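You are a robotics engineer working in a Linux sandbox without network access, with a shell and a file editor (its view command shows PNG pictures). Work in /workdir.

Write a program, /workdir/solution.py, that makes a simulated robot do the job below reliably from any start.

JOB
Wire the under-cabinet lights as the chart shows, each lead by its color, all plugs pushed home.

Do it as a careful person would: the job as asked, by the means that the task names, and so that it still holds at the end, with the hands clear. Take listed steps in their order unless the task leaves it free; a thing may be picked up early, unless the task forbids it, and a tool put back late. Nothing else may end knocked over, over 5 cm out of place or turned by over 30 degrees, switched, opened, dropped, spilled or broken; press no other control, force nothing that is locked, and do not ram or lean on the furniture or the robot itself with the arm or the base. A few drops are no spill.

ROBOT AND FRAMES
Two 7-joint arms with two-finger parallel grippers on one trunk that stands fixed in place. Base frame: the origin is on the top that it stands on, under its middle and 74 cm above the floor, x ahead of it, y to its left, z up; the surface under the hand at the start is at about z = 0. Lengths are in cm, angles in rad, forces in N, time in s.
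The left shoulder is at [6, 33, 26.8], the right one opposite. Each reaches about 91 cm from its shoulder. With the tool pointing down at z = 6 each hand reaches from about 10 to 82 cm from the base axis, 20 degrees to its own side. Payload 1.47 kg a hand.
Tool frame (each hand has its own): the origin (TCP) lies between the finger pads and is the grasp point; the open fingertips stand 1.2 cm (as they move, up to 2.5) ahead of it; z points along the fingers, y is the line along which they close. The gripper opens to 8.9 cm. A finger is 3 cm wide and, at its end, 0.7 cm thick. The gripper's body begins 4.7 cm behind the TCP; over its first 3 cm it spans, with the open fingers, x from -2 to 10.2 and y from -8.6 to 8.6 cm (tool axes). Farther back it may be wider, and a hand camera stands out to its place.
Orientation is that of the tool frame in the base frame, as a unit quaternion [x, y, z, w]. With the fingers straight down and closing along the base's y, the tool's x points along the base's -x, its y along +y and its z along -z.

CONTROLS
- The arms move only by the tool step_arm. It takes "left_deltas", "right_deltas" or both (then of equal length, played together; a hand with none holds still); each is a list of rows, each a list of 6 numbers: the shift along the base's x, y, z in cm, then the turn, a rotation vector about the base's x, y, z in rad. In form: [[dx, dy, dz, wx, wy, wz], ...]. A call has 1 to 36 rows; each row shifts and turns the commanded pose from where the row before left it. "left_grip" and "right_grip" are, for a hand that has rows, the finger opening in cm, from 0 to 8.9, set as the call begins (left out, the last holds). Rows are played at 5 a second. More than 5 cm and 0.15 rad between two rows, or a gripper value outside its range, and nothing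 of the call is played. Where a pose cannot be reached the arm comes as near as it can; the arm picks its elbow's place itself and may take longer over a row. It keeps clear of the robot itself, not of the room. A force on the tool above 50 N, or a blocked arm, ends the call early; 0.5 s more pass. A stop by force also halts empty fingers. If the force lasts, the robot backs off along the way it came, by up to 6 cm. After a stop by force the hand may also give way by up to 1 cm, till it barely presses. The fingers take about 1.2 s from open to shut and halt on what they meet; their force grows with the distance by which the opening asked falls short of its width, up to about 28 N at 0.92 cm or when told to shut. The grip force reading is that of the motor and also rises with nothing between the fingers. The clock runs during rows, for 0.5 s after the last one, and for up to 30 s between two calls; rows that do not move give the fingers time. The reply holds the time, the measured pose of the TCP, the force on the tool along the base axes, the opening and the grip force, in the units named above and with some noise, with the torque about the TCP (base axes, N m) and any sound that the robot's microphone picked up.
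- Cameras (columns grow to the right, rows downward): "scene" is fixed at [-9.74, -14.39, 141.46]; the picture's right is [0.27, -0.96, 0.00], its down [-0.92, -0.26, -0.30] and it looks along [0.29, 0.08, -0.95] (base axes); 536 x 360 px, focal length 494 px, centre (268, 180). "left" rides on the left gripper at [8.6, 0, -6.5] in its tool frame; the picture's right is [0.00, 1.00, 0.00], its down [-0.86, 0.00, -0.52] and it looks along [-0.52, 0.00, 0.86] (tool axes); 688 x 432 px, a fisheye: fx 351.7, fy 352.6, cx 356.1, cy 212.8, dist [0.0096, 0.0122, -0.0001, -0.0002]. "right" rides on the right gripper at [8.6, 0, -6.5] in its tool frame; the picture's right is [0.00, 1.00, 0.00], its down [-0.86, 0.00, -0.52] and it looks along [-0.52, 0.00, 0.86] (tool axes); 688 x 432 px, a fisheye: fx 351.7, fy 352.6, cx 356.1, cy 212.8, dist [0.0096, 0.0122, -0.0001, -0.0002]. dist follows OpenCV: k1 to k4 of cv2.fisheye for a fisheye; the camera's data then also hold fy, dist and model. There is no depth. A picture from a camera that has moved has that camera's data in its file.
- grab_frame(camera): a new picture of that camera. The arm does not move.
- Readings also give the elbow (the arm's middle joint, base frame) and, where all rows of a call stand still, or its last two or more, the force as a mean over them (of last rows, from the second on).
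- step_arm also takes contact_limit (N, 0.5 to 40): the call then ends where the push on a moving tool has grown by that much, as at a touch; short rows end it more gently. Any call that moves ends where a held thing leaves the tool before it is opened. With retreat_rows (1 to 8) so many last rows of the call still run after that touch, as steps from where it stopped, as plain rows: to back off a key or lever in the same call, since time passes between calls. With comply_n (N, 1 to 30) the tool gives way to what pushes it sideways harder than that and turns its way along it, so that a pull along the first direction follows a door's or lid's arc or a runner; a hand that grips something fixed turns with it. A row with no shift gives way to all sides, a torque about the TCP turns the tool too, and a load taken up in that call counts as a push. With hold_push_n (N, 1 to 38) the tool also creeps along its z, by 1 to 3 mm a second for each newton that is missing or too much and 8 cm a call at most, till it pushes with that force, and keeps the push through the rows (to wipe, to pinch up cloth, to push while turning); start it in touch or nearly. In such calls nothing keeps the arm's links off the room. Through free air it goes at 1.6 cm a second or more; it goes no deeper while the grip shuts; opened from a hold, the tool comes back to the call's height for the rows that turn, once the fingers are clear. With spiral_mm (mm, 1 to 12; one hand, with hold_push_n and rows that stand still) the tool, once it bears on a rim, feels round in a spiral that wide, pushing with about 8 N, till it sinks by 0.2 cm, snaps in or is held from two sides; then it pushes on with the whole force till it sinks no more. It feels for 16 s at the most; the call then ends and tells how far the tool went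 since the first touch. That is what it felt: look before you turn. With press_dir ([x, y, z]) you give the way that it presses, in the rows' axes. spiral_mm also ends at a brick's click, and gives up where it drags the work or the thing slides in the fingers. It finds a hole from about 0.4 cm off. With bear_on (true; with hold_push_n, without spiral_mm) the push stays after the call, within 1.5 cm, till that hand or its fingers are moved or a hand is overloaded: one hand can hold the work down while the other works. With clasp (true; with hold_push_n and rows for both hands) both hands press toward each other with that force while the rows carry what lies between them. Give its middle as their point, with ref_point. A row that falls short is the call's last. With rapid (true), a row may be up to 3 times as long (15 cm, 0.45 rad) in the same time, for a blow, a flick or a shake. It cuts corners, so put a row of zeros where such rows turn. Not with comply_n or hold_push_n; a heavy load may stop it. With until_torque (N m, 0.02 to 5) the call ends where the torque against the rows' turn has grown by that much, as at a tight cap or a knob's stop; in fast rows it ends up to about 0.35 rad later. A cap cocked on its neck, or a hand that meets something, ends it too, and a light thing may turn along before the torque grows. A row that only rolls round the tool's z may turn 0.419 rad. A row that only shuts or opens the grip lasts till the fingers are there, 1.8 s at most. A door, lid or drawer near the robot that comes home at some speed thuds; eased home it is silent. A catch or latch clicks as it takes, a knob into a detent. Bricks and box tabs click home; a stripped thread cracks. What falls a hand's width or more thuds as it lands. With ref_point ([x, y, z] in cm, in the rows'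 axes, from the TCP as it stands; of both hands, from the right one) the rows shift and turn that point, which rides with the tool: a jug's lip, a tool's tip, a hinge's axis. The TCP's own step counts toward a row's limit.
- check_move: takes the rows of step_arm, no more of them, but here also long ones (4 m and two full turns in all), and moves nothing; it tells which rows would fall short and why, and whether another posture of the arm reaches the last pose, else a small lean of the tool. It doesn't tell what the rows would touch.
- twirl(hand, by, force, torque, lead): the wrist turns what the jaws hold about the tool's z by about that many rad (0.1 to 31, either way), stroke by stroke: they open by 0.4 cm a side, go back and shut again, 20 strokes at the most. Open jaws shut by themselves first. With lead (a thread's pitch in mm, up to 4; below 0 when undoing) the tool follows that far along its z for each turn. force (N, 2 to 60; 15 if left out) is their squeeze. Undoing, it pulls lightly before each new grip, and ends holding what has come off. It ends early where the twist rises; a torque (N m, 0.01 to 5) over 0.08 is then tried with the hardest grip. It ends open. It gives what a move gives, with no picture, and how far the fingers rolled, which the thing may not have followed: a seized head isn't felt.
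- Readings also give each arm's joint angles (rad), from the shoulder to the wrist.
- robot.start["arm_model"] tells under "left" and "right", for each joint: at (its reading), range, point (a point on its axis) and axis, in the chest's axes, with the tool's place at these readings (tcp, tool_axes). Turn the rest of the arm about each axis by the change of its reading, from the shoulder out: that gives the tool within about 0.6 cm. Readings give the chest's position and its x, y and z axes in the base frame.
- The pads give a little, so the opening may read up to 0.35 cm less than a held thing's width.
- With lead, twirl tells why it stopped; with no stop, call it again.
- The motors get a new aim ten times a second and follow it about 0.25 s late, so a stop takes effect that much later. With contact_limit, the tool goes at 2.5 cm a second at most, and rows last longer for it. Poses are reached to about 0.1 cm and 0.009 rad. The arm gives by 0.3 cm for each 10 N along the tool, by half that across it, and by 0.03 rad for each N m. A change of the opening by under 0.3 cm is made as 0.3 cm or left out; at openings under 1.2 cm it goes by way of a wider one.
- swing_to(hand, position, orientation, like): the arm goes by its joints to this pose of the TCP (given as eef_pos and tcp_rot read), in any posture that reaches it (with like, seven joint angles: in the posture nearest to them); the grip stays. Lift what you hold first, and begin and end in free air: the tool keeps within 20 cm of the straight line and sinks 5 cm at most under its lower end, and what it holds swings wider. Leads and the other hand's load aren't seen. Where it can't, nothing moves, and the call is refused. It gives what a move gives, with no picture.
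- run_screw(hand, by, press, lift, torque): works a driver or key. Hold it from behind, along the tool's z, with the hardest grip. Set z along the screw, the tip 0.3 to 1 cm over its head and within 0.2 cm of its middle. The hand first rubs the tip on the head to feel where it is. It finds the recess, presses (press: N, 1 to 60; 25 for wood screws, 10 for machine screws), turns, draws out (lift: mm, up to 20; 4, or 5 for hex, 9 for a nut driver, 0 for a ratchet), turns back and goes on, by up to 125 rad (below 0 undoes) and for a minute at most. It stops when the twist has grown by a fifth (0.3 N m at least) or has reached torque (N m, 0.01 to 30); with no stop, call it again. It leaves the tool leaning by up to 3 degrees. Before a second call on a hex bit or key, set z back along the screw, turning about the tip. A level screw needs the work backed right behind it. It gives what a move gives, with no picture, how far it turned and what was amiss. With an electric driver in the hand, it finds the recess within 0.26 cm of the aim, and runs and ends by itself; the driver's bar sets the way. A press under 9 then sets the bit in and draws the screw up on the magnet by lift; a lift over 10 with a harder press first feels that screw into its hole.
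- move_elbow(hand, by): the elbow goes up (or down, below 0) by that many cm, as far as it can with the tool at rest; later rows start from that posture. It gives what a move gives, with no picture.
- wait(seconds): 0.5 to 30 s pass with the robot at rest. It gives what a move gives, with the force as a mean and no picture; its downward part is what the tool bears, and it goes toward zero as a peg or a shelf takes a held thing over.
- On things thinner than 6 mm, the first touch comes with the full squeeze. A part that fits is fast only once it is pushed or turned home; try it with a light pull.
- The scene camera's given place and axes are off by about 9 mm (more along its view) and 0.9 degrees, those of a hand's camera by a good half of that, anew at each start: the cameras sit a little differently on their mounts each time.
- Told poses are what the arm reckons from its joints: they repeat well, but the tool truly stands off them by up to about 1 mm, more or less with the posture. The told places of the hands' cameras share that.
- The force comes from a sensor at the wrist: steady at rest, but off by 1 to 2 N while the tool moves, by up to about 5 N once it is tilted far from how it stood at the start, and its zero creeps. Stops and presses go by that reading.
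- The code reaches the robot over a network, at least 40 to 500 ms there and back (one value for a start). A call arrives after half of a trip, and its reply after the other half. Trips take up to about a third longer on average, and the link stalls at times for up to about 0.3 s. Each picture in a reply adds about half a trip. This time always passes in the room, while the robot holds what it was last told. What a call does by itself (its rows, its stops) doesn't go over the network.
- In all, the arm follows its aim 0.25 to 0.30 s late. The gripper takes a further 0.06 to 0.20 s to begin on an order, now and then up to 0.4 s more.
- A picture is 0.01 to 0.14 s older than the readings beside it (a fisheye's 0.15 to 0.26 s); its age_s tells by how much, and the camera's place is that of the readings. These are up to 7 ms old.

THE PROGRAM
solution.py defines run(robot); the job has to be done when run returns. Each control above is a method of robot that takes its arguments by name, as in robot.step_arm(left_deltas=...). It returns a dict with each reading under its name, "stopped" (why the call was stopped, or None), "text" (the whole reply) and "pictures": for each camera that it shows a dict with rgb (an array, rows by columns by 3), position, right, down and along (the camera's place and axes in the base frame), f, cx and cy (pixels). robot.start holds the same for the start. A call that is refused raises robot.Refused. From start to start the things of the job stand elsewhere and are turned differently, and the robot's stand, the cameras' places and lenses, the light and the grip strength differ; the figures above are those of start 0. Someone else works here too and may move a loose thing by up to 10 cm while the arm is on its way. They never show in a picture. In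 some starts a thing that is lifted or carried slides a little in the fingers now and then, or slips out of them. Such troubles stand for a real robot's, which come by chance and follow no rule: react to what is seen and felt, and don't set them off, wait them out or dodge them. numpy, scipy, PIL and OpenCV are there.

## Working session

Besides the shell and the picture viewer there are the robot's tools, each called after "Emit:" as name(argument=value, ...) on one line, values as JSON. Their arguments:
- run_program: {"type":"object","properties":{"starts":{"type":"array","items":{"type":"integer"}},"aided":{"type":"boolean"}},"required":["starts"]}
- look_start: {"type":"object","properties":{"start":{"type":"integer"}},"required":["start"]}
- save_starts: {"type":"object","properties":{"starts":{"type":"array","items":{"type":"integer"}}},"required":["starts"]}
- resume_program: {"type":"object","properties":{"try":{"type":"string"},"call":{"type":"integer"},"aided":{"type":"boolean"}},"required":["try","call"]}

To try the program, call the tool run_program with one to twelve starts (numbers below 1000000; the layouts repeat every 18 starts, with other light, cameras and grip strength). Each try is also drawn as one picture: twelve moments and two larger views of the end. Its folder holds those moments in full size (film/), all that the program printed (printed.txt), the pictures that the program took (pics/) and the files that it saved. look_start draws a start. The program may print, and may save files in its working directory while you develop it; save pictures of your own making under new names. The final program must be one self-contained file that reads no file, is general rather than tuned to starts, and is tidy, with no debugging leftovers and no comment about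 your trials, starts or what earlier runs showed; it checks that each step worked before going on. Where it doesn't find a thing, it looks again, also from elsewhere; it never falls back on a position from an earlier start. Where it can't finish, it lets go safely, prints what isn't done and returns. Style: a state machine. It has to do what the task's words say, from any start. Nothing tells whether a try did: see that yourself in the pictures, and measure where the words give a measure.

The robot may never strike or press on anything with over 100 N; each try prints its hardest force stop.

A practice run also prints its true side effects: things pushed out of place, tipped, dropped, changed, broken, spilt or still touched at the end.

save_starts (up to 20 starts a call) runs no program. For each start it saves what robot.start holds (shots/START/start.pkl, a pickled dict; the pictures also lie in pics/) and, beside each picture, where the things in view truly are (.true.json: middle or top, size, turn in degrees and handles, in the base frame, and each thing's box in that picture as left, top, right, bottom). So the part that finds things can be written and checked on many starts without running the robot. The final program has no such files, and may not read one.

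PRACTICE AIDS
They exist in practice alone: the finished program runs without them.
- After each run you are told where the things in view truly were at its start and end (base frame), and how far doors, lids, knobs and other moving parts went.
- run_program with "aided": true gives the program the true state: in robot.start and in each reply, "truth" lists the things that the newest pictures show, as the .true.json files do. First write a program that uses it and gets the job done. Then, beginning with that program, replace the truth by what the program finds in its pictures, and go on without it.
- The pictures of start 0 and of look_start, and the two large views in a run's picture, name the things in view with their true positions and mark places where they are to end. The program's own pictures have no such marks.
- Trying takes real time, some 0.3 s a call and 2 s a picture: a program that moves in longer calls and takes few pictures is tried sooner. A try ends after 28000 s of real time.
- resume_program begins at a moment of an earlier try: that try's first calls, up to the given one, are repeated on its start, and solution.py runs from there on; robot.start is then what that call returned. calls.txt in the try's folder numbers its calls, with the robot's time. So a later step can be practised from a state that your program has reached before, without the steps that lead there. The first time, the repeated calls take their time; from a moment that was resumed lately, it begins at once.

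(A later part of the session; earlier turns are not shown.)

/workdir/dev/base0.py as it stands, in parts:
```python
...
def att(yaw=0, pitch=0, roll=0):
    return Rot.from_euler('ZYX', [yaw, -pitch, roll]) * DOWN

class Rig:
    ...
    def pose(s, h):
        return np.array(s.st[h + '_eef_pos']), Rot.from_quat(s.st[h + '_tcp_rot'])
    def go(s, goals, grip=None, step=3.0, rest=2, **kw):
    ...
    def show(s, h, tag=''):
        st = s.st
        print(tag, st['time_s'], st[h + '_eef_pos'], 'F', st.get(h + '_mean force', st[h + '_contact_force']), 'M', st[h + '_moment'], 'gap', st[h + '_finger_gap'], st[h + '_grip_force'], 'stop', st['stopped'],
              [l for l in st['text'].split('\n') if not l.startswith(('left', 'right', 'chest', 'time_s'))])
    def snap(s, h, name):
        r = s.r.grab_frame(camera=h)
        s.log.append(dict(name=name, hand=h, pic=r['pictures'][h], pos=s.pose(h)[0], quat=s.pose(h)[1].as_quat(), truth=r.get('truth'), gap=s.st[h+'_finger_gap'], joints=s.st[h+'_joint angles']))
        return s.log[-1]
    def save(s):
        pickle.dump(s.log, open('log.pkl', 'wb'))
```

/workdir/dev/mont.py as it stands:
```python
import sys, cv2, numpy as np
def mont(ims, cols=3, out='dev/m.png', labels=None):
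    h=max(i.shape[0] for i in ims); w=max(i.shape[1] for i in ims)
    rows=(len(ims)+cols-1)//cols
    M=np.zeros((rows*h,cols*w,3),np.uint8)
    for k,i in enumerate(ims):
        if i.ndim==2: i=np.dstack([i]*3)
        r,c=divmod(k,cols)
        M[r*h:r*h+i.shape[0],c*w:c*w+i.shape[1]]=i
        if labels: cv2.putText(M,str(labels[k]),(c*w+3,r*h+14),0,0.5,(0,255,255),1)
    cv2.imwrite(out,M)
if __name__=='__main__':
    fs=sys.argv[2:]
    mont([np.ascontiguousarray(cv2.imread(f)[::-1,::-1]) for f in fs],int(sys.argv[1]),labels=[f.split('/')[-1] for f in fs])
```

```bash
cd /workdir; head -34 runs/005_start3/printed.txt | cut -c1-260;  python3 - <<'EOF'
import sys; sys.path.insert(0,'dev')
from mont import mont
import pickle, numpy as np, cv2
log=pickle.load(open('runs/005_start3/log.pkl','rb'))
L=[e for e in log if e['name'] in ('above','down','grip','lift','front','try 0.5 0','try 0 0.3','try 0 -0.3','try 0 0','in','open','up')]
mont([cv2.resize(e['pic']['rgb'][::-1,::-1,::-1][:330,200:470],None,fx=1.25,fy=1.25,interpolation=cv2.INTER_CUBIC) for e in L],6,labels=[e['name'] for e in L])
EOF
```

```text
touch 3.0 10.0 [34.98, 20.01, 2.51] F [-0.1, 0.3, 0.2] M [-0.05, -0.02, 0.0] gap 2.96 0.0 stop stopped in row 17 (left hand): the force on the tool changed by as much as was asked; the commanded pose now lies on the row's line, as far along as the tool got ["s
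    11.1 [34.98, 20.01, 2.51] F [-0.22, 0.11, 0.16] M [-0.04, -0.03, 0.0] gap 2.96 0.1 stop None []
touch 1.2 17.0 [35.06, 20.03, 2.55] F [0.0, -0.1, 0.4] M [0.02, 0.0, 0.0] gap 1.15 0.1 stop stopped in row 16 (left hand): the force on the tool changed by as much as was asked; the commanded pose now lies on the row's line, as far along as the tool got ["stop
    18.1 [35.06, 20.03, 2.55] F [-0.14, -0.15, 0.29] M [0.04, -0.02, 0.0] gap 1.15 0.0 stop None []
grip 26.4 [25.89, 15.44, 2.74] F [-0.48, -0.14, -0.06] M [0.05, -0.06, -0.01] gap 1.25 27.7 stop None []
lift 27.9 [25.99, 15.4, 8.0] F [-0.42, 0.01, -0.15] M [0.03, -0.03, -0.01] gap 1.25 28.2 stop None []
[{'name': 'black plug', 'centre': [38.5, 24.5, 3.3], 'size': [1.2, 1.2, 4.6], 'yaw': -90.0, 'tilt': 90, 'foot_top_z': [2.7, 4.0]}, {'name': 'black plug', 'centre': [31.4, 8.7, 0.7], 'size': [1.2, 1.2, 4.6], 'yaw': -113.0, 'tilt': 88, 'foot_top_z': [0.0, 1.4]}]
try 0.5 0 38.2 [39.64, 25.0, 5.3] F [-1.5, -0.2, 0.2] M [0.03, -0.02, 0.0] gap 1.25 28.0 stop stopped in row 17 (left hand): the force on the tool changed by as much as was asked; the commanded pose now lies on the row's line, as far along as the tool got ["st
    39.3 [39.63, 24.99, 5.38] F [-0.52, -0.11, -0.13] M [0.01, -0.01, 0.01] gap 1.25 27.8 stop None []
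try 0.3 0 47.5 [39.62, 24.74, 5.39] F [-1.0, -1.1, 0.0] M [0.03, 0.0, -0.01] gap 1.25 28.5 stop stopped in row 18 (left hand): the force on the tool changed by as much as was asked; the commanded pose now lies on the row's line, as far along as the tool got ["
    48.6 [39.61, 24.75, 5.38] F [-0.56, -0.52, -0.07] M [0.02, 0.01, 0.0] gap 1.25 28.6 stop None []
try 0.2 0 56.5 [39.62, 24.65, 5.3] F [-5.4, -9.8, 2.5] M [-0.96, 0.59, -0.45] gap 1.25 28.1 stop stopped in row 16 (left hand): the force on the tool changed by as much as was asked; the commanded pose now lies on the row's line, as far along as the tool got [
    57.6 [39.66, 24.73, 5.31] F [-0.64, -0.94, 0.14] M [0.06, -0.03, 0.0] gap 1.25 27.6 stop None []
try 0 0.3 65.6 [39.62, 24.53, 5.65] F [-2.0, -0.3, 0.5] M [0.04, -0.02, 0.01] gap 1.25 28.0 stop stopped in row 17 (left hand): the force on the tool changed by as much as was asked; the commanded pose now lies on the row's line, as far along as the tool got [
    66.7 [39.62, 24.52, 5.64] F [-1.1, -0.3, 0.18] M [0.04, -0.01, 0.01] gap 1.25 27.5 stop None []
try 0 0.2 74.8 [39.66, 24.52, 5.53] F [-0.9, 0.1, -0.7] M [-0.01, -0.03, 0.01] gap 1.25 27.7 stop stopped in row 17 (left hand): the force on the tool changed by as much as was asked; the commanded pose now lies on the row's line, as far along as the tool got 
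    75.9 [39.65, 24.51, 5.54] F [-0.66, -0.06, -0.42] M [0.02, -0.05, 0.01] gap 1.25 28.2 stop None []
try 0 -0.3 83.9 [39.68, 24.47, 5.07] F [-0.9, 0.0, -0.1] M [-0.02, -0.04, 0.0] gap 1.25 28.0 stop stopped in row 17 (left hand): the force on the tool changed by as much as was asked; the commanded pose now lies on the row's line, as far along as the tool got 
    85.0 [39.68, 24.47, 5.07] F [-0.71, 0.21, -0.13] M [-0.02, -0.01, 0.01] gap 1.25 27.8 stop None []
try 0 -0.2 92.5 [39.62, 24.48, 5.23] F [-0.7, 0.3, 1.2] M [-0.03, -0.04, 0.01] gap 1.25 28.1 stop stopped in row 15 (left hand): the force on the tool changed by as much as was asked; the commanded pose now lies on the row's line, as far along as the tool got 
    93.6 [39.62, 24.48, 5.23] F [-0.44, 0.25, 1.29] M [-0.03, -0.05, 0.01] gap 1.25 27.9 stop None []
try 0.1 0 101.8 [39.66, 24.5, 5.3] F [-0.6, -1.2, -1.1] M [0.0, 0.01, -0.03] gap 1.25 27.9 stop stopped in row 18 (left hand): the force on the tool changed by as much as was asked; the commanded pose now lies on the row's line, as far along as the tool got ["
    102.9 [39.63, 24.59, 5.38] F [-0.43, -0.77, -0.72] M [0.03, -0.01, 0.01] gap 1.25 28.4 stop None []
try 0 0 111.2 [39.7, 24.54, 5.26] F [-0.8, -0.4, -0.1] M [-0.02, -0.03, 0.0] gap 1.25 27.6 stop stopped in row 18 (left hand): the force on the tool changed by as much as was asked; the commanded pose now lies on the row's line, as far along as the tool got ["
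    112.3 [39.68, 24.54, 5.26] F [-0.59, -0.38, 0.1] M [-0.02, -0.04, 0.0] gap 1.25 27.9 stop None []
push 117.3 [39.13, 24.5, 5.38] F [-0.3, -0.3, -0.1] M [0.04, -0.05, 0.01] gap 1.25 28.0 stop None []
     118.4 [39.13, 24.49, 5.39] F [-0.22, -0.24, 0.0] M [0.02, -0.01, 0.0] gap 1.25 27.9 stop None []
push 119.5 [39.24, 24.52, 5.36] F [-0.2, -0.2, -0.1] M [0.03, -0.03, 0.0] gap 1.25 27.9 stop None []
     120.5 [39.24, 24.52, 5.36] F [-0.2, -0.13, -0.03] M [0.02, -0.03, 0.01] gap 1.25 28.5 stop None []
push 121.6 [39.41, 24.44, 5.36] F [0.0, -0.2, 0.1] M [0.02, 0.0, 0.0] gap 1.25 28.6 stop None []
     122.7 [39.4, 24.44, 5.36] F [0.03, -0.09, 0.15] M [0.02, 0.01, 0.0] gap 1.25 27.6 stop None []
push 123.7 [39.63, 24.47, 5.35] F [0.0, 0.0, 0.0] M [0.0, 0.0, 0.01] gap 1.25 28.5 stop None []
     124.8 [39.61, 24.47, 5.33] F [-0.08, -0.06, 0.02] M [0.01, -0.03, 0.01] gap 1.25 27.4 stop None []
push 125.8 [39.66, 24.48, 5.28] F [-1.2, 0.4, -0.9] M [0.01, 0.06, 0.02] gap 1.25 28.3 stop None []
```

View /workdir/dev/m.png

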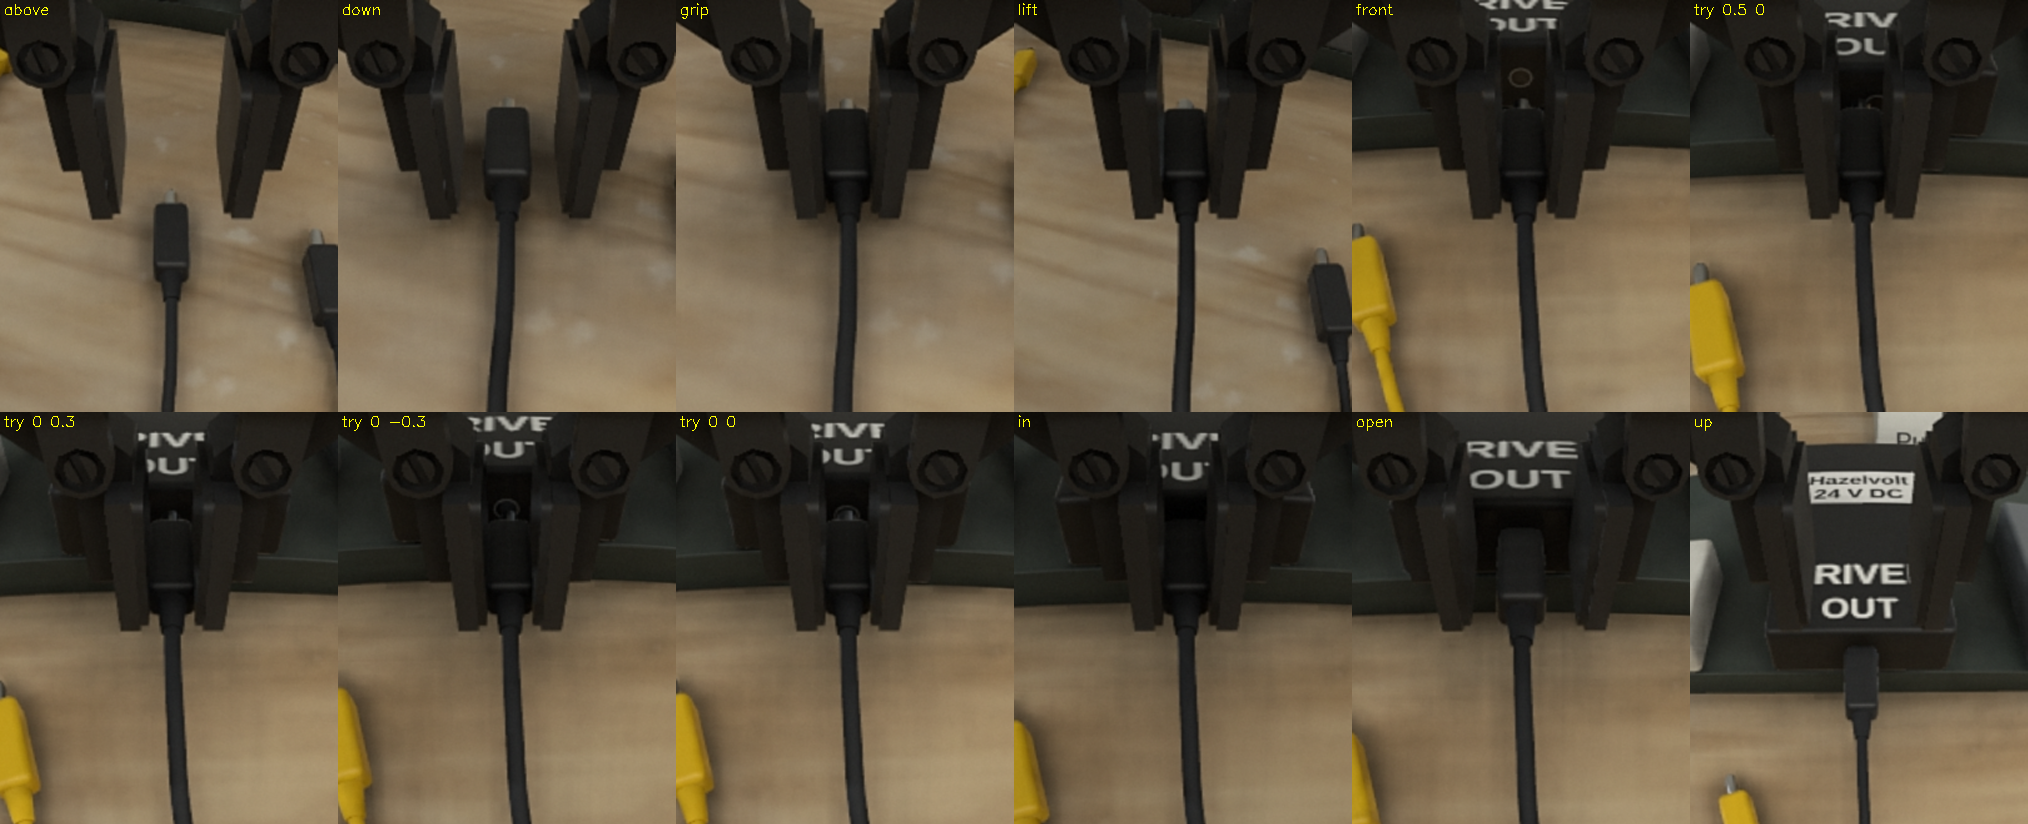

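```bash
cd /workdir; python3 - <<'EOF'
s=open('dev/base0.py').read()
s=s.replace("""'stop', st['stopped'],
              [l for l in st['text'].split('\\n') if not l.startswith(('left', 'right', 'chest', 'time_s'))])""","""'stop', (st['stopped'] or '')[:14], st.get('heard'))""")
open('dev/base0.py','w').write(s)
EOF
cat dev/base0.py - > solution.py <<'EOF'

def run(robot):
    g = Rig(robot); h = 'left'
    def rows(d, n, **kw):
        g.st = robot.step_arm(**{h + '_deltas': [list(np.array(d) / n) + [0, 0, 0]] * n}, **kw)
    def exact(p, R):
        for _ in range(2): g.go({h: (p, R)})
    def wait():
        g.st = robot.wait(seconds=0.5)
    def tr(col):
        e = g.snap(h, 't'); print('      ', [(t['centre'], t['yaw'], t['tilt']) for t in e['truth'] if t['name'] == col + ' plug'])
    print(robot.check_move(left_deltas=[[-25, 12, -24, 0, 0, 0], [0, 0, 0, 0, 0, 3.0]])); print(robot.check_move(left_deltas=[[-5, 2, -4, 0, 0, 0]]))
    g.go({'right': ([35, -30, 30], att())})
    g.go({h: ([35, 20, 8], att())}, grip=2.6)
    a = np.radians(20); u = np.array([np.cos(a), np.sin(a), 0]); c = np.array([36.1, 29.2, 0])
    R = att(a); p = c - 1.0 * u
    g.go({h: (p + [0, 0, 7], R)})
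    exact(p + [0, 0, 3.05], R)
    g.go({h: (p + [0, 0, 3.05], R)}, grip=0, rest=6); g.show(h, 'grip'); g.snap(h, 'grip')
    g.go({h: (p + [0, 0, 8], R)}); g.snap(h, 'lift')
    S = np.array([42.4, 34.5, 3.27]); tip = np.array([3.3, 0, -2.45])
    exact(S - tip - [1.5, 0, 0], att()); tr('yellow')
    for dy, dz in ((0.7, 0), (0.5, 0), (0.4, 0), (0.3, 0), (0, 0.4), (0, -0.4), (0, 0)):
        exact(S - tip + [-0.5, dy, dz], att())
        rows([1.5, 0, 0], 15, contact_limit=11); g.show(h, f'try {dy} {dz}')
        rows([-1.5, 0, 0], 4); g.show(h, '    out')
    tr('yellow')
    for pitch, yaw in ((0.1, 0), (-0.1, 0), (0.2, 0), (-0.2, 0), (0, 0.15)):
        R = att(yaw, pitch); t = (R * att().inv()).apply(tip)
        exact(S - t + [-0.5, 0, 0], R)
        rows([1.5, 0, 0], 15, contact_limit=11); g.show(h, f'tilt {pitch} {yaw}')
        rows([-1.5, 0, 0], 4); g.show(h, '    out')
    tr('yellow')
    exact(S - tip + [-0.3, 0.35, 0.35], att())
    rows([0, 0, 0], 4, hold_push_n=24, spiral_mm=6, press_dir=[1, 0, 0]); g.show(h, 'spiral'); print(g.st['stopped'], [l for l in g.st['text'].split('\n') if not l.startswith(('left_', 'right_', 'chest'))])
    wait(); g.show(h, '   '); tr('yellow')
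    for k in range(10):
        rows([-0.15, 0, 0], 2); g.show(h, 'pull')
    tr('yellow')
    g.go({h: ([33, 29, 7], att())}); g.go({h: ([33, 29, 3.1], att())}); g.go({h: ([33, 29, 3.1], att())}, grip=2.6, rest=5); g.go({h: ([33, 29, 8], att())}); tr('yellow')
    # pinch the black cord
    p = np.array([21.5, 14.0, 0]); R = att(np.radians(18))
    g.go({h: (p + [0, 0, 8], R)}, grip=2.0); g.snap(h, 'cord0'); exact(p + [0, 0, 2.65], R)
    g.go({h: (p + [0, 0, 2.65], R)}, grip=0, rest=6); g.show(h, 'cord'); g.snap(h, 'cord1')
    g.go({h: (p + [0, 0, 6], R)}); g.show(h, 'cord'); g.snap(h, 'cord2'); tr('black')
    g.save()
EOF
```

```text
(no output)
```

Emit:
run_program(starts=[3], aided=true)

```text
start 3: the program ran to its end; ended at 140 s after 94 calls; force stops 0; side effects: ucl black lead is still touched; picture: runs/006_start3/film.png
truly, at the start (base frame, cm): yellow lead middle [24.3, 28.2, 0.3]; yellow plug middle [34.1, 34.9, 0.6], turned -70.0 degrees; yellow plug middle [36.1, 29.2, 0.6], turned -70.0 degrees; black lead middle [15.6, 9.7, 0.3]; black plug middle [26.5, 15.6, 0.6], turned -70.0 degrees; black plug middle [26.6, 10.0, 0.6], turned -70.0 degrees; red lead middle [20.5, 2.6, 0.4]; red plug middle [32.5, 2.9, 0.6], turned -97.0 degrees; red plug middle [30.7, -2.7, 0.6], turned -105.0 degrees; blue lead middle [24.5, -8.0, 0.3]; blue plug middle [36.2, -8.5, 0.6], turned -108.0 degrees; blue plug middle [34.4, -14.3, 0.6], turned -108.0 degrees; green lead middle [25.9, -25.4, 0.3]; green plug middle [36.9, -21.4, 0.6], turned -85.0 degrees; green plug middle [37.5, -27.4, 0.6], turned -85.0 degrees; wiring chart middle [70.9, 2.0, 13.3], turned -90.0 degrees
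truly, at the end (base frame, cm): yellow lead middle [24.9, 34.9, 0.3]; yellow plug middle [38.0, 37.1, 0.6], turned -94.0 degrees; yellow plug middle [33.9, 28.9, 0.6], turned -92.0 degrees; black lead middle [15.7, 9.7, 1.5]; black plug middle [26.4, 15.7, 3.5], turned -72.0 degrees; black plug middle [26.6, 10.0, 0.6], turned -70.0 degrees; red lead middle [20.5, 2.6, 0.4]; red plug middle [32.5, 2.9, 0.6], turned -97.0 degrees; red plug middle [30.7, -2.7, 0.6], turned -105.0 degrees; blue lead middle [24.5, -8.0, 0.3]; blue plug middle [36.2, -8.5, 0.6], turned -108.0 degrees; blue plug middle [34.4, -14.3, 0.6], turned -108.0 degrees; green lead middle [25.9, -25.4, 0.3]; green plug middle [36.9, -21.4, 0.6], turned -85.0 degrees; green plug middle [37.5, -27.4, 0.6], turned -85.0 degrees
 None
    out 97.3 [38.64, 34.58, 6.3] F [0.0, -0.2, -0.7] M [0.02, -0.01, 0.01] gap 1.25 28.0 stop  None
tilt 0 0.15 103.6 [39.57, 34.01, 5.71] F [-1.8, -0.2, 1.1] M [-0.01, -0.05, 0.0] gap 1.25 27.8 stop stopped in row None
    out 105.0 [38.03, 34.06, 5.72] F [0.0, 0.0, 0.0] M [0.0, 0.0, 0.0] gap 1.25 28.1 stop  None
       [([37.9, 37.1, 0.6], -101.0, 90), ([38.9, 34.2, 3.2], -82.0, 90)]
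spiral 112.6 [40.45, 34.59, 5.89] F [-9.41, -0.68, 0.92] M [0.01, -0.09, 0.03] gap 1.25 28.3 stop stopped in row snap
stopped in row 4 (left hand): it sank and bears again, or is held from two sides; the commanded pose is now the measured one ['time_s: 112.6', "left joints allow a turn about the tool's z of: [0.698, -6.109]", 'the left tool went since the first touch: [1.13, -0.23, -0.01]', 'heard: snap', 'stopped in row 4 (left hand): it sank and bears again, or is held from two sides; the commanded pose is now the measured one']
    113.7 [40.45, 34.59, 5.89] F [-1.82, -0.22, 0.51] M [0.03, -0.08, 0.02] gap 1.25 27.7 stop  None
       [([38.2, 37.2, 0.6], -102.0, 90), ([41.1, 34.5, 3.4], -90.0, 85)]
pull 114.8 [40.44, 34.59, 5.89] F [2.3, 0.1, -1.3] M [0.04, -0.12, 0.03] gap 1.25 27.6 stop  None
pull 115.9 [40.42, 34.6, 5.88] F [8.3, -1.3, -5.2] M [0.03, -0.16, -0.01] gap 1.25 28.0 stop  None
pull 117.0 [40.38, 34.59, 5.9] F [9.9, -0.9, -5.5] M [0.03, -0.18, 0.0] gap 1.25 28.2 stop  None
pull 118.1 [40.17, 34.59, 5.9] F [10.1, -1.1, -5.0] M [0.03, -0.13, -0.01] gap 1.25 27.7 stop  None
pull 119.1 [39.64, 34.59, 5.92] F [-0.9, 0.4, 2.1] M [0.0, -0.03, 0.02] gap 1.25 28.5 stop  pop
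pull 120.1 [39.55, 34.57, 5.94] F [0.2, 0.6, 0.4] M [0.03, 0.04, 0.03] gap 1.25 28.1 stop  None
pull 121.1 [39.31, 34.6, 5.92] F [-0.1, 0.1, 0.2] M [-0.01, -0.03, 0.02] gap 1.25 27.6 stop  None
pull 122.2 [39.23, 34.61, 5.91] F [0.1, 0.1, 0.0] M [-0.01, -0.01, 0.02] gap 1.25 28.0 stop  None
pull 123.2 [39.01, 34.57, 5.88] F [0.0, -0.1, -0.1] M [0.01, -0.01, 0.01] gap 1.25 28.4 stop  None
pull 124.2 [38.88, 34.55, 5.87] F [0.0, 0.0, -0.1] M [0.01, -0.01, 0.01] gap 1.25 27.6 stop  None
       [([38.2, 37.2, 0.6], -102.0, 90), ([39.5, 34.5, 3.3], -90.0, 85)]
       [([38.0, 37.1, 0.6], -94.0, 90), ([33.9, 28.9, 0.6], -92.0, 90)]
cord 138.1 [21.47, 14.03, 2.66] F [-0.09, -0.29, 0.17] M [0.06, 0.02, 0.0] gap 0.32 27.9 stop  None
cord 139.6 [21.47, 14.05, 6.1] F [-0.29, 0.24, 0.07] M [0.0, -0.02, 0.0] gap 0.32 28.0 stop  None
       [([26.4, 15.7, 3.5], -72.0, 81), ([26.6, 10.0, 0.6], -70.0, 90)]
```

```bash
cd /workdir; d=$(ls -d runs/*start3 | tail -1); head -40 $d/printed.txt | cut -c1-900
```

```text
{'stopped': None, 'text': "left hand would fall short: row 1, 2 (row 1: the arm would meet the robot's body; short by 10.0 cm and 0.0 rad; no clear posture reaches the last pose from here; it does with the tool turned by [-0.314, 0.419, 0.0] rad about the base axes)", 'left hand would fall short': "row 1, 2 (row 1: the arm would meet the robot's body; short by 10.0 cm and 0.0 rad; no clear posture reaches the last pose from here; it does with the tool turned by [-0.314, 0.419, 0.0] rad about the base axes)", 'truth': [{'name': 'yellow lead', 'centre': [24.3, 28.2, 0.3], 'corners': [[34.1, 28.5, 0.6], [32.1, 34.2, 0.6], [16.6, 27.7, 0.2], [18.0, 23.7, 0.2]], 'top_z': 0.6}, {'name': 'yellow plug', 'centre': [34.1, 34.9, 0.6], 'size': [1.2, 1.2, 4.6], 'yaw': -70.0, 'tilt': 90,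 'foot_top_z': [0.0, 1.2]}, {'name': 'yellow plug', 'centre': [36.1, 29.2, 0.6], 'size': [1.2, 1.2, 4.6], 'yaw': -70
{'stopped': None, 'text': 'every row is in reach', 'every row is in reach': '', 'truth': [{'name': 'yellow lead', 'centre': [24.3, 28.2, 0.3], 'corners': [[34.1, 28.5, 0.6], [32.1, 34.2, 0.6], [16.6, 27.7, 0.2], [18.0, 23.7, 0.2]], 'top_z': 0.6}, {'name': 'yellow plug', 'centre': [34.1, 34.9, 0.6], 'size': [1.2, 1.2, 4.6], 'yaw': -70.0, 'tilt': 90, 'foot_top_z': [0.0, 1.2]}, {'name': 'yellow plug', 'centre': [36.1, 29.2, 0.6], 'size': [1.2, 1.2, 4.6], 'yaw': -70.0, 'tilt': 90, 'foot_top_z': [0.0, 1.2]}, {'name': 'black lead', 'centre': [15.6, 9.7, 0.3], 'corners': [[24.6, 9.3, 0.7], [24.5, 14.9, 0.6], [8.4, 9.9, 0.2], [9.2, 5.7, 0.2]], 'top_z': 0.7}, {'name': 'black plug', 'centre': [26.5, 15.6, 0.6], 'size': [1.2, 1.2, 4.6], 'yaw': -70.0, 'tilt': 90, 'foot_top_z': [0.0, 1.2]}, {'name': 'black plug', 'centre': [26.6, 10.0, 0.6], 'size': [1.2, 1.2, 4.6], 'yaw': -70.0, 'tilt': 89, 'foot_to
grip 11.3 [35.16, 28.86, 3.05] F [-0.14, -0.26, -0.38] M [0.05, -0.03, 0.0] gap 1.25 27.8 stop  None
       [([34.2, 35.2, 0.6], -86.0, 90), ([38.6, 34.4, 3.2], -90.0, 93)]
try 0.7 0 22.1 [39.24, 35.24, 5.53] F [-1.1, 0.0, -0.4] M [0.02, 0.01, 0.01] gap 1.25 28.4 stop stopped in row None
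    out 23.5 [37.75, 35.18, 5.74] F [0.1, -0.3, -0.1] M [0.05, 0.03, 0.0] gap 1.25 28.0 stop  None
try 0.5 0 29.4 [39.25, 34.96, 5.63] F [-1.1, -0.3, -0.8] M [0.05, 0.0, 0.0] gap 1.25 27.8 stop stopped in row None
    out 30.9 [37.74, 35.02, 5.73] F [-0.1, -0.4, -0.5] M [0.06, -0.01, 0.0] gap 1.25 28.1 stop  None
try 0.4 0 36.7 [39.25, 34.81, 5.7] F [-1.2, -0.9, 0.1] M [0.08, 0.03, 0.0] gap 1.25 27.9 stop stopped in row None
    out 38.1 [37.77, 34.85, 5.74] F [0.3, -0.3, -0.1] M [0.04, 0.05, 0.01] gap 1.25 28.1 stop  None
try 0.3 0 44.3 [39.53, 34.57, 5.57] F [1.8, -2.4, -4.7] M [-0.02, 0.09, -0.07] gap 1.25 28.0 stop stopped in row None
    out 45.8 [37.95, 34.8, 5.73] F [0.0, -0.4, -0.2] M [0.06, 0.01, 0.0] gap 1.25 27.8 stop  None
try 0 0.4 51.8 [39.55, 34.5, 5.73] F [-4.9, -1.1, -6.6] M [0.04, 0.3, -0.02] gap 1.25 27.7 stop  None
    out 53.2 [38.57, 34.46, 6.12] F [0.2, -0.1, 0.0] M [0.01, 0.03, 0.0] gap 1.25 28.1 stop  None
try 0 -0.4 59.4 [39.33, 34.46, 5.19] F [-1.0, -0.1, -0.5] M [0.02, 0.04, 0.0] gap 1.25 27.4 stop stopped in row None
    out 60.9 [37.82, 34.5, 5.36] F [0.1, -0.5, -0.3] M [0.08, 0.01, 0.0] gap 1.25 27.5 stop  None
try 0 0 66.3 [39.38, 34.51, 5.79] F [-3.4, -0.8, 3.2] M [0.03, -0.06, -0.01] gap 1.25 27.9 stop stopped in row None
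    out 67.7 [37.91, 34.52, 5.67] F [-0.4, -0.2, -0.2] M [0.03, -0.06, 0.01] gap 1.25 27.7 stop  None
       [([37.5, 37.0, 0.6], -103.0, 90), ([38.8, 34.5, 3.2], -90.0, 89)]
tilt 0.1 0 73.7 [39.3, 34.52, 5.41] F [-1.6, -0.7, 1.1] M [0.04, 0.02, -0.01] gap 1.25 27.6 stop stopped in row None
    out 75.1 [37.81, 34.49, 5.43] F [-0.3, -0.2, 0.2] M [0.04, -0.03, 0.01] gap 1.25 27.9 stop  None
tilt -0.1 0 80.3 [39.6, 34.5, 6.05] F [-0.3, 0.2, 0.3] M [0.05, -0.03, 0.02] gap 1.25 27.7 stop stopped in row None
    out 81.7 [38.02, 34.47, 6.05] F [0.2, -0.3, -0.2] M [0.04, 0.02, 0.0] gap 1.25 28.0 stop  None
tilt 0.2 0 87.8 [39.02, 34.49, 5.02] F [-1.9, -0.2, 1.0] M [0.01, -0.05, -0.01] gap 1.25 27.7 stop stopped in row None
    out 89.2 [37.57, 34.5, 5.06] F [-0.4, -0.2, 0.5] M [0.04, -0.02, 0.0] gap 1.25 27.9 stop  None
tilt -0.2 0 95.9 [40.13, 34.5, 6.32] F [-1.3, 0.1, 0.4] M [0.03, -0.01, 0.02] gap 1.25 28.3 stop stopped in row None
    out 97.3 [38.64, 34.58, 6.3] F [0.0, -0.2, -0.7] M [0.02, -0.01, 0.01] gap 1.25 28.0 stop  None
tilt 0 0.15 103.6 [39.57, 34.01, 5.71] F [-1.8, -0.2, 1.1] M [-0.01, -0.05, 0.0] gap 1.25 27.8 stop stopped in row None
    out 105.0 [38.03, 34.06, 5.72] F [0.0, 0.0, 0.0] M [0.0, 0.0, 0.0] gap 1.25 28.1 stop  None
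       [([37.9, 37.1, 0.6], -101.0, 90), ([38.9, 34.2, 3.2], -82.0, 90)]
spiral 112.6 [40.45, 34.59, 5.89] F [-9.41, -0.68, 0.92] M [0.01, -0.09, 0.03] gap 1.25 28.3 stop stopped in row snap
stopped in row 4 (left hand): it sank and bears again, or is held from two sides; the commanded pose is now the measured one ['time_s: 112.6', "left joints allow a turn about the tool's z of: [0.698, -6.109]", 'the left tool went since the first touch: [1.13, -0.23, -0.01]', 'heard: snap', 'stopped in row 4 (left hand): it sank and bears again, or is held from two sides; the commanded pose is now the measured one']
    113.7 [40.45, 34.59, 5.89] F [-1.82, -0.22, 0.51] M [0.03, -0.08, 0.02] gap 1.25 27.7 stop  None
       [([38.2, 37.2, 0.6], -102.0, 90), ([41.1, 34.5, 3.4], -90.0, 85)]
pull 114.8 [40.44, 34.59, 5.89] F [2.3, 0.1, -1.3] M [0.04, -0.12, 0.03] gap 1.25 27.6 stop  None
pull 115.9 [40.42, 34.6, 5.88] F [8.3, -1.3, -5.2] M [0.03, -0.16, -0.01] gap 1.25 28.0 stop  None
pull 117.0 [40.38, 34.59, 5.9] F [9.9, -0.9, -5.5] M [0.03, -0.18, 0.0] gap 1.25 28.2 stop  None
pull 118.1 [40.17, 34.59, 5.9] F [10.1, -1.1, -5.0] M [0.03, -0.13, -0.01] gap 1.25 27.7 stop  None
pull 119.1 [39.64, 34.59, 5.92] F [-0.9, 0.4, 2.1] M [0.0, -0.03, 0.02] gap 1.25 28.5 stop  pop
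pull 120.1 [39.55, 34.57, 5.94] F [0.2, 0.6, 0.4] M [0.03, 0.04, 0.03] gap 1.25 28.1 stop  None
```

```bash
cd /workdir
python3 - <<'EOF'
import pickle, numpy as np
for i in range(18):
    d=pickle.load(open(f'shots/{i}/start.pkl','rb'))
    print(i,*[f"{np.round(d[h+'_eef_pos'][:2])} {np.round(d[h+'_joint angles'],1).tolist()}" for h in ('left','right')])
log=pickle.load(open('runs/006_start3/log.pkl','rb'))
for e in log[::2]: print(e['name'],e['pos'],e['joints'])
log=pickle.load(open('runs/004_start5/log.pkl','rb'))
for e in log: 
    if e['hand']=='left': print(e['name'],e['pos'],e['joints'])
EOF
```

```text
0 [39.  3.] [-0.6, 0.9, 2.0, 1.9, -0.9, 1.7, -1.7] [ 35. -30.] [1.2, -0.9, -0.7, 2.3, -0.5, 1.7, -2.4]
1 [43. 17.] [0.7, -0.3, -0.2, 2.1, -0.1, 1.3, -2.7] [ 44. -15.] [1.5, -0.3, -0.9, 2.1, -0.3, 1.3, -2.5]
2 [39.  4.] [0.7, -0.1, 0.0, 1.9, 0.0, 1.3, -2.4] [ 50. -37.] [1.4, -0.5, -1.3, 2.0, -0.5, 1.3, -2.8]
3 [42. 21.] [0.7, -0.4, -0.3, 2.3, -0.1, 1.2, -2.7] [ 38. -10.] [0.9, -0.3, -0.3, 2.1, -0.1, 1.3, -2.4]
4 [44. 28.] [1.3, -0.6, -1.0, 2.3, -0.5, 1.3, -2.5] [ 38. -11.] [0.8, -0.3, -0.2, 2.1, -0.1, 1.4, -2.5]
5 [41. 47.] [-0.6, -0.3, 0.2, 2.0, 0.1, 1.4, 2.7] [46. -0.] [0.5, 0.2, 0.2, 1.5, -0.0, 1.5, -2.4]
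6 [45. 10.] [0.5, -0.1, 0.0, 2.0, 0.0, 1.2, -2.6] [ 35. -31.] [1.0, -0.8, -0.6, 2.2, -0.4, 1.6, -2.6]
7 [35. 17.] [1.1, -0.5, -0.4, 2.1, -0.2, 1.5, -2.4] [ 36. -14.] [1.0, -0.5, -0.4, 2.1, -0.2, 1.4, -2.4]
8 [45. 28.] [1.2, -0.5, -0.9, 2.1, -0.4, 1.4, -2.7] [ 37. -13.] [1.1, -0.4, -0.4, 2.1, -0.2, 1.4, -2.4]
9 [44. 37.] [-1.0, -0.4, 0.8, 2.3, 0.3, 1.2, 2.8] [46.  2.] [0.6, 0.2, 0.2, 1.5, -0.0, 1.4, -2.4]
10 [44. 16.] [0.7, -0.2, -0.2, 2.2, -0.0, 1.1, -2.7] [ 40. -24.] [1.3, -0.7, -0.8, 2.3, -0.5, 1.4, -2.4]
11 [44. 22.] [1.2, -0.4, -0.8, 2.1, -0.3, 1.4, -2.6] [ 44. -13.] [0.8, -0.1, -0.3, 2.1, -0.0, 1.1, -2.6]
12 [55. 30.] [1.9, -0.8, -1.5, 1.9, -0.8, 1.4, -2.5] [ 37. -14.] [1.1, -0.4, -0.4, 2.2, -0.2, 1.4, -2.4]
13 [43. 16.] [0.7, -0.2, -0.2, 2.2, -0.1, 1.1, -2.7] [ 40. -23.] [1.3, -0.7, -0.8, 2.2, -0.4, 1.5, -2.4]
14 [42. 50.] [-1.2, -0.4, 0.7, 2.1, 0.2, 1.3, 2.5] [46.  3.] [0.6, 0.2, 0.1, 1.5, -0.0, 1.4, -2.4]
15 [38. 10.] [0.9, -0.3, -0.2, 2.1, -0.1, 1.3, -2.5] [ 41. -22.] [1.4, -0.6, -0.8, 2.2, -0.4, 1.4, -2.4]
16 [39.  6.] [0.6, -0.2, 0.1, 2.0, 0.0, 1.3, -2.5] [ 37. -28.] [1.2, -0.8, -0.7, 2.3, -0.5, 1.6, -2.4]
17 [42. 19.] [0.7, -0.3, -0.3, 2.2, -0.1, 1.2, -2.7] [ 42. -19.] [1.4, -0.5, -0.8, 2.1, -0.4, 1.4, -2.4]
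grip [35.16 28.86  3.05] [0.504, -0.129, -0.394, 2.873, -0.145, 0.389, -2.545]
t [37.62 34.44  5.69] [0.492, -0.18, -0.578, 2.786, -0.187, 0.515, -3.06]
t [38.03 34.06  5.72] [1.138, -0.401, -1.281, 2.744, -0.693, 0.63, -2.527]
t [38.88 34.55  5.87] [1.332, -0.412, -1.454, 2.634, -0.597, 0.754, -2.759]
cord0 [21.43 14.07  8.02] [1.288, -0.593, -0.511, 2.995, -0.421, 0.721, -1.653]
cord2 [21.47 14.05  6.1 ] [1.288, -0.499, -0.522, 3.012, -0.433, 0.614, -1.648]
over [36.03 19.96 29.98] [-0.731, -0.85, 0.785, 2.278, 0.56, 1.546, 2.978]
cal0 [34.95 32.   22.9 ] [-0.846, -0.867, 0.703, 2.566, 0.529, 1.344, 2.663]
cal1 [39.85 29.96 19.09] [-1.344, -0.991, 1.115, 2.402, 0.86, 1.51, 3.056]
cal2 [44.12 32.06 22.39] [-1.78, -0.731, 1.471, 1.932, 0.545, 1.717, 2.621]
cal3 [39.89 34.01 19.09] [-1.222, -0.768, 1.065, 2.436, 0.599, 1.272, 1.995]
cal4 [37.06 37.93 18.42] [-1.396, -0.634, 0.894, 2.508, 0.77, 1.407, 2.211]
cal5 [32.95 31.99 16.29] [-0.82, -1.393, 0.874, 2.965, 1.056, 1.272, 2.417]
cal6 [36.99 26.03 18.44] [-0.958, -1.141, 1.175, 2.498, 0.665, 1.328, 2.841]
sock0 [35.23 32.94  9.34] [-0.7, -0.726, 0.951, 2.958, 0.908, 0.641, 2.574]
sock1 [34.91 21.95  8.12] [-0.401, -0.602, 1.065, 2.93, 0.909, 0.478, 2.957]
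sock2 [34.87 14.02  7.97] [-0.555, -0.763, 1.403, 2.761, 1.086, 0.642, 3.068]
sock3 [34.92 16.49  7.93] [-0.539, -0.75, 1.346, 2.812, 1.098, 0.625, 2.995]
leads [26.96 32.03 24.  ] [-0.712, -0.768, 0.585, 2.51, 0.284, 1.651, 2.78]
chart [41.99 11.89 30.04] [-0.689, -1.21, 0.977, 2.435, 0.962, 1.098, 3.011]
fingers [29.96 11.89 22.16] [-0.99, -1.047, 1.133, 2.22, 0.834, 1.908, 2.944]
```

```bash
cd /workdir; cat dev/base0.py - > solution.py <<'EOF'

def run(robot):
    g = Rig(robot); h = 'left'
    def rows(d, n, **kw):
        g.st = robot.step_arm(**{h + '_deltas': [list(np.array(d) / n) + [0, 0, 0]] * n}, **kw)
    def exact(p, R):
        for _ in range(2): g.go({h: (p, R)})
    def tr(col, name='t'):
        e = g.snap(h, name); print('      ', [(t['centre'], t['yaw'], t['tilt']) for t in e['truth'] if t['name'] == col + ' plug'])
    PI = np.pi
    g.go({'right': ([35, -38, 28], att(-1.5)), 'left': ([35, 20, 26], att(1.5))})
    g.go({'right': ([35, -45, 26], att(-PI)), 'left': ([32, 15, 24], att(PI))}); print(g.st['left_joint angles'], g.st['right_joint angles'], g.st['left_elbow'], g.st['right_elbow'])
    g.snap(h, 'over')
    g.go({'left': ([34, 15, 10], att(PI))})
    p0 = g.pose(h)[0]
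    for x in (14, 18, 21, 24, 27, 30, 40):
        line = ''
        for y in range(60, -41, -5):
            r = robot.check_move(left_deltas=[[x - p0[0], y - p0[1], 0, 0, 0, 0], [0, 0, 2.7 - p0[2], 0, 0, 0]])['text']
            line += '.' if 'every' in r else 'B' if 'body' in r else 'X'
            if 'every' not in r and x == 21 and y in (30, -40): print(r)
        print(x, line)
    g.go({h: ([33, 15, 10], att(PI))}, grip=2.6)
    for col, c, a, ys in (('black', [26.5, 15.6, 0], 20, 24.5), ('yellow', [34.1, 34.9, 0], 20, 34.5)):
        a = np.radians(a); u = np.array([np.cos(a), np.sin(a), 0]); c = np.array(c)
        R = att(a + PI); p = c - 0.6 * u
        g.go({h: (p - 3 * u + [0, 0, 9], R)}); tr(col, 'above0')
        g.go({h: (p + [0, 0, 6], R)}); g.snap(h, 'above1')
        exact(p + [0, 0, 2.7], R)
        g.go({h: (p + [0, 0, 2.7], R)}, grip=0, rest=6); g.show(h, 'grip')
        g.go({h: (p + [0, 0, 8], R)}); tr(col, 'lift')
        S = np.array([42.4, ys, 3.27]); tip = np.array([2.9, 0, -2.1])
        g.go({h: (S - tip - [3, 0, -3], att(PI))}); tr(col, 'standoff')
        exact(S - tip - [0.5, 0, 0], att(PI)); tr(col, 'front'); print(g.st['left_joint angles'], g.st['left_elbow'])
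        rows([0, 0, 0], 4, hold_push_n=24, spiral_mm=5, press_dir=[1, 0, 0]); g.show(h, 'spiral'); print([l for l in g.st['text'].split('\n') if l.startswith(('the', 'stop'))])
        rows([0, 0, 0], 3); g.show(h, 'rest')
        p = g.pose(h)[0]
        g.go({h: (p, att(PI))}, grip=2.6, rest=5); g.show(h, 'open')
        g.go({h: (p + [0, 0, 6], att(PI))}); g.go({h: (p + [-8, 0, 8], att(PI))}); tr(col, 'after')
    g.save()
EOF
```

```text
(no output)
```

Emit:
run_program(starts=[3], aided=true)

```text
start 3: the program ran to its end; ended at 82 s after 192 calls; force stops 0; side effects: none; picture: runs/007_start3/film.png
truly, at the start (base frame, cm): yellow lead middle [24.3, 28.2, 0.3]; yellow plug middle [34.1, 34.9, 0.6], turned -70.0 degrees; yellow plug middle [36.1, 29.2, 0.6], turned -70.0 degrees; black lead middle [15.6, 9.7, 0.3]; black plug middle [26.5, 15.6, 0.6], turned -70.0 degrees; black plug middle [26.6, 10.0, 0.6], turned -70.0 degrees; red lead middle [20.5, 2.6, 0.4]; red plug middle [32.5, 2.9, 0.6], turned -97.0 degrees; red plug middle [30.7, -2.7, 0.6], turned -105.0 degrees; blue lead middle [24.5, -8.0, 0.3]; blue plug middle [36.2, -8.5, 0.6], turned -108.0 degrees; blue plug middle [34.4, -14.3, 0.6], turned -108.0 degrees; green lead middle [25.9, -25.4, 0.3]; green plug middle [36.9, -21.4, 0.6], turned -85.0 degrees; green plug middle [37.5, -27.4, 0.6], turned -85.0 degrees; wiring chart middle [70.9, 2.0, 13.3], turned -90.0 degrees
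truly, at the end (base frame, cm): yellow lead middle [27.7, 32.4, 1.0]; yellow plug middle [41.1, 34.5, 3.3], turned -89.0 degrees; yellow plug middle [36.1, 29.2, 0.6], turned -71.0 degrees; black lead middle [26.3, 20.0, 1.2]; black plug middle [41.1, 24.5, 3.3], turned -90.0 degrees; black plug middle [31.4, 8.7, 0.6], turned -117.0 degrees; red lead middle [23.6, 9.1, 0.4]; red plug middle [33.0, 2.4, 0.6], turned -132.0 degrees; red plug middle [29.1, -1.4, 0.6], turned -138.0 degrees; blue lead middle [24.5, -8.0, 0.3]; blue plug middle [36.2, -8.5, 0.6], turned -108.0 degrees; blue plug middle [34.4, -14.3, 0.6], turned -108.0 degrees; green lead middle [25.9, -25.4, 0.3]; green plug middle [36.9, -21.4, 0.6], turned -85.0 degrees; green plug middle [37.5, -27.4, 0.6], turned -85.0 degrees; downlight box middle [72.0, -45.0, 3.8], turned -98.0 degrees
r); short by 5.0 cm and 0.0 rad; another posture of the arm reaches the last pose)
left hand would fall short: row 1, 2 (row 1: the arm is stretched; short by 2.8 cm and 0.0 rad; no clear posture reaches the last pose from here; it does with the tool turned by [-0.524, 0.0, 0.0] rad about the base axes)
21 ....XXXX............X
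24 ....................X
27 ....................X
30 ....................X
40 ...................XX
       [([26.5, 15.6, 0.6], -70.0, 90), ([26.6, 10.0, 0.6], -70.0, 89)]
grip 33.0 [25.91, 15.42, 2.71] F [0.01, -0.52, 0.33] M [0.07, 0.01, 0.0] gap 1.25 28.3 stop  None
       [([26.4, 15.6, 5.9], -70.0, 90), ([26.6, 10.0, 0.6], -70.0, 89)]
       [([37.2, 24.6, 6.3], -90.0, 90), ([31.1, 9.0, 0.7], -112.0, 88)]
       [([39.6, 24.5, 3.3], -90.0, 90), ([31.2, 8.9, 0.7], -114.0, 88)]
[-0.127, -0.073, 0.389, 2.707, 0.056, 0.504, 0.211] [8.9, 31.4, 56.38]
spiral 44.4 [40.64, 24.5, 5.45] F [-8.7, -0.13, 1.14] M [0.05, -0.03, 0.01] gap 1.25 28.3 stop stopped in row snap
['the left tool went since the first touch: [0.8, -0.01, 0.1]', 'stopped in row 4 (left hand): it sank and bears again, or is held from two sides; the commanded pose is now the measured one']
rest 45.6 [40.64, 24.5, 5.45] F [-0.84, -0.25, 0.08] M [0.03, -0.06, 0.0] gap 1.25 28.2 stop  None
open 47.4 [40.61, 24.5, 5.46] F [-0.4, -0.29, 0.09] M [0.04, -0.09, 0.0] gap 2.64 0.0 stop  None
       [([41.1, 24.5, 3.3], -90.0, 87), ([31.4, 8.7, 0.6], -117.0, 89)]
       [([34.1, 34.9, 0.6], -70.0, 90), ([36.1, 29.2, 0.6], -70.0, 90)]
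grip 59.0 [33.5, 34.67, 2.72] F [0.05, -0.24, 0.07] M [0.05, 0.02, 0.0] gap 1.25 27.9 stop  None
       [([34.1, 34.9, 5.9], -70.0, 90), ([36.1, 29.2, 0.6], -70.0, 90)]
       [([37.1, 34.5, 6.3], -90.0, 90), ([36.1, 29.2, 0.6], -71.0, 90)]
       [([39.6, 34.4, 3.3], -90.0, 90), ([36.1, 29.2, 0.6], -71.0, 90)]
[-0.229, -0.099, 0.192, 2.742, 0.04, 0.501, -0.068] [8.41, 32.5, 56.5]
spiral 75.5 [40.67, 34.53, 5.49] F [-8.6, 0.28, 1.02] M [0.02, -0.09, -0.04] gap 1.25 28.2 stop stopped in row snap
['the left tool went since the first touch: [0.85, 0.02, 0.15]', 'stopped in row 4 (left hand): it sank and bears again, or is held from two sides; the commanded pose is now the measured one']
rest 76.7 [40.67, 34.53, 5.49] F [-2.03, -0.91, -0.34] M [0.01, -0.09, -0.05] gap 1.25 28.6 stop  None
open 78.6 [40.71, 34.51, 5.5] F [-0.2, -0.16, -0.04] M [0.03, -0.05, 0.0] gap 2.64 0.0 stop  None
       [([41.1, 34.5, 3.3], -89.0, 87), ([36.1, 29.2, 0.6], -71.0, 90)]
```

```bash
cd /workdir; d=$(ls -d runs/*start3 | tail -1); head -12 $d/printed.txt | cut -c1-400; python3 - $d <<'EOF'
import sys; sys.path.insert(0,'dev')
from mont import mont
import pickle, numpy as np, cv2
log=pickle.load(open(sys.argv[1]+'/log.pkl','rb'))
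mont([cv2.resize(e['pic']['rgb'][100:,225:495,::-1],None,fx=1.25,fy=1.25,interpolation=cv2.INTER_CUBIC) for e in log[1:]],6,labels=[e['name'] for e in log[1:]])
EOF
```

```text
[0.126, -0.602, 0.408, 2.505, 0.241, 1.206, 0.38] [-0.122, -0.583, -0.223, 2.464, -0.127, 1.244, -0.271] [-6.81, 32.49, 53.7] [-5.88, -32.68, 54.08]
14 ...XXXXXX.......XXXXX
18 ...XXXXXB.........XXX
left hand would fall short: row 2 (row 2: joint 2, 4 at its end (1 is at the shoulder); short by 5.0 cm and 0.0 rad; another posture of the arm reaches the last pose)
left hand would fall short: row 1, 2 (row 1: the arm is stretched; short by 2.8 cm and 0.0 rad; no clear posture reaches the last pose from here; it does with the tool turned by [-0.524, 0.0, 0.0] rad about the base axes)
21 ....XXXX............X
24 ....................X
27 ....................X
30 ....................X
40 ...................XX
       [([26.5, 15.6, 0.6], -70.0, 90), ([26.6, 10.0, 0.6], -70.0, 89)]
grip 33.0 [25.91, 15.42, 2.71] F [0.01, -0.52, 0.33] M [0.07, 0.01, 0.0] gap 1.25 28.3 stop  None
```

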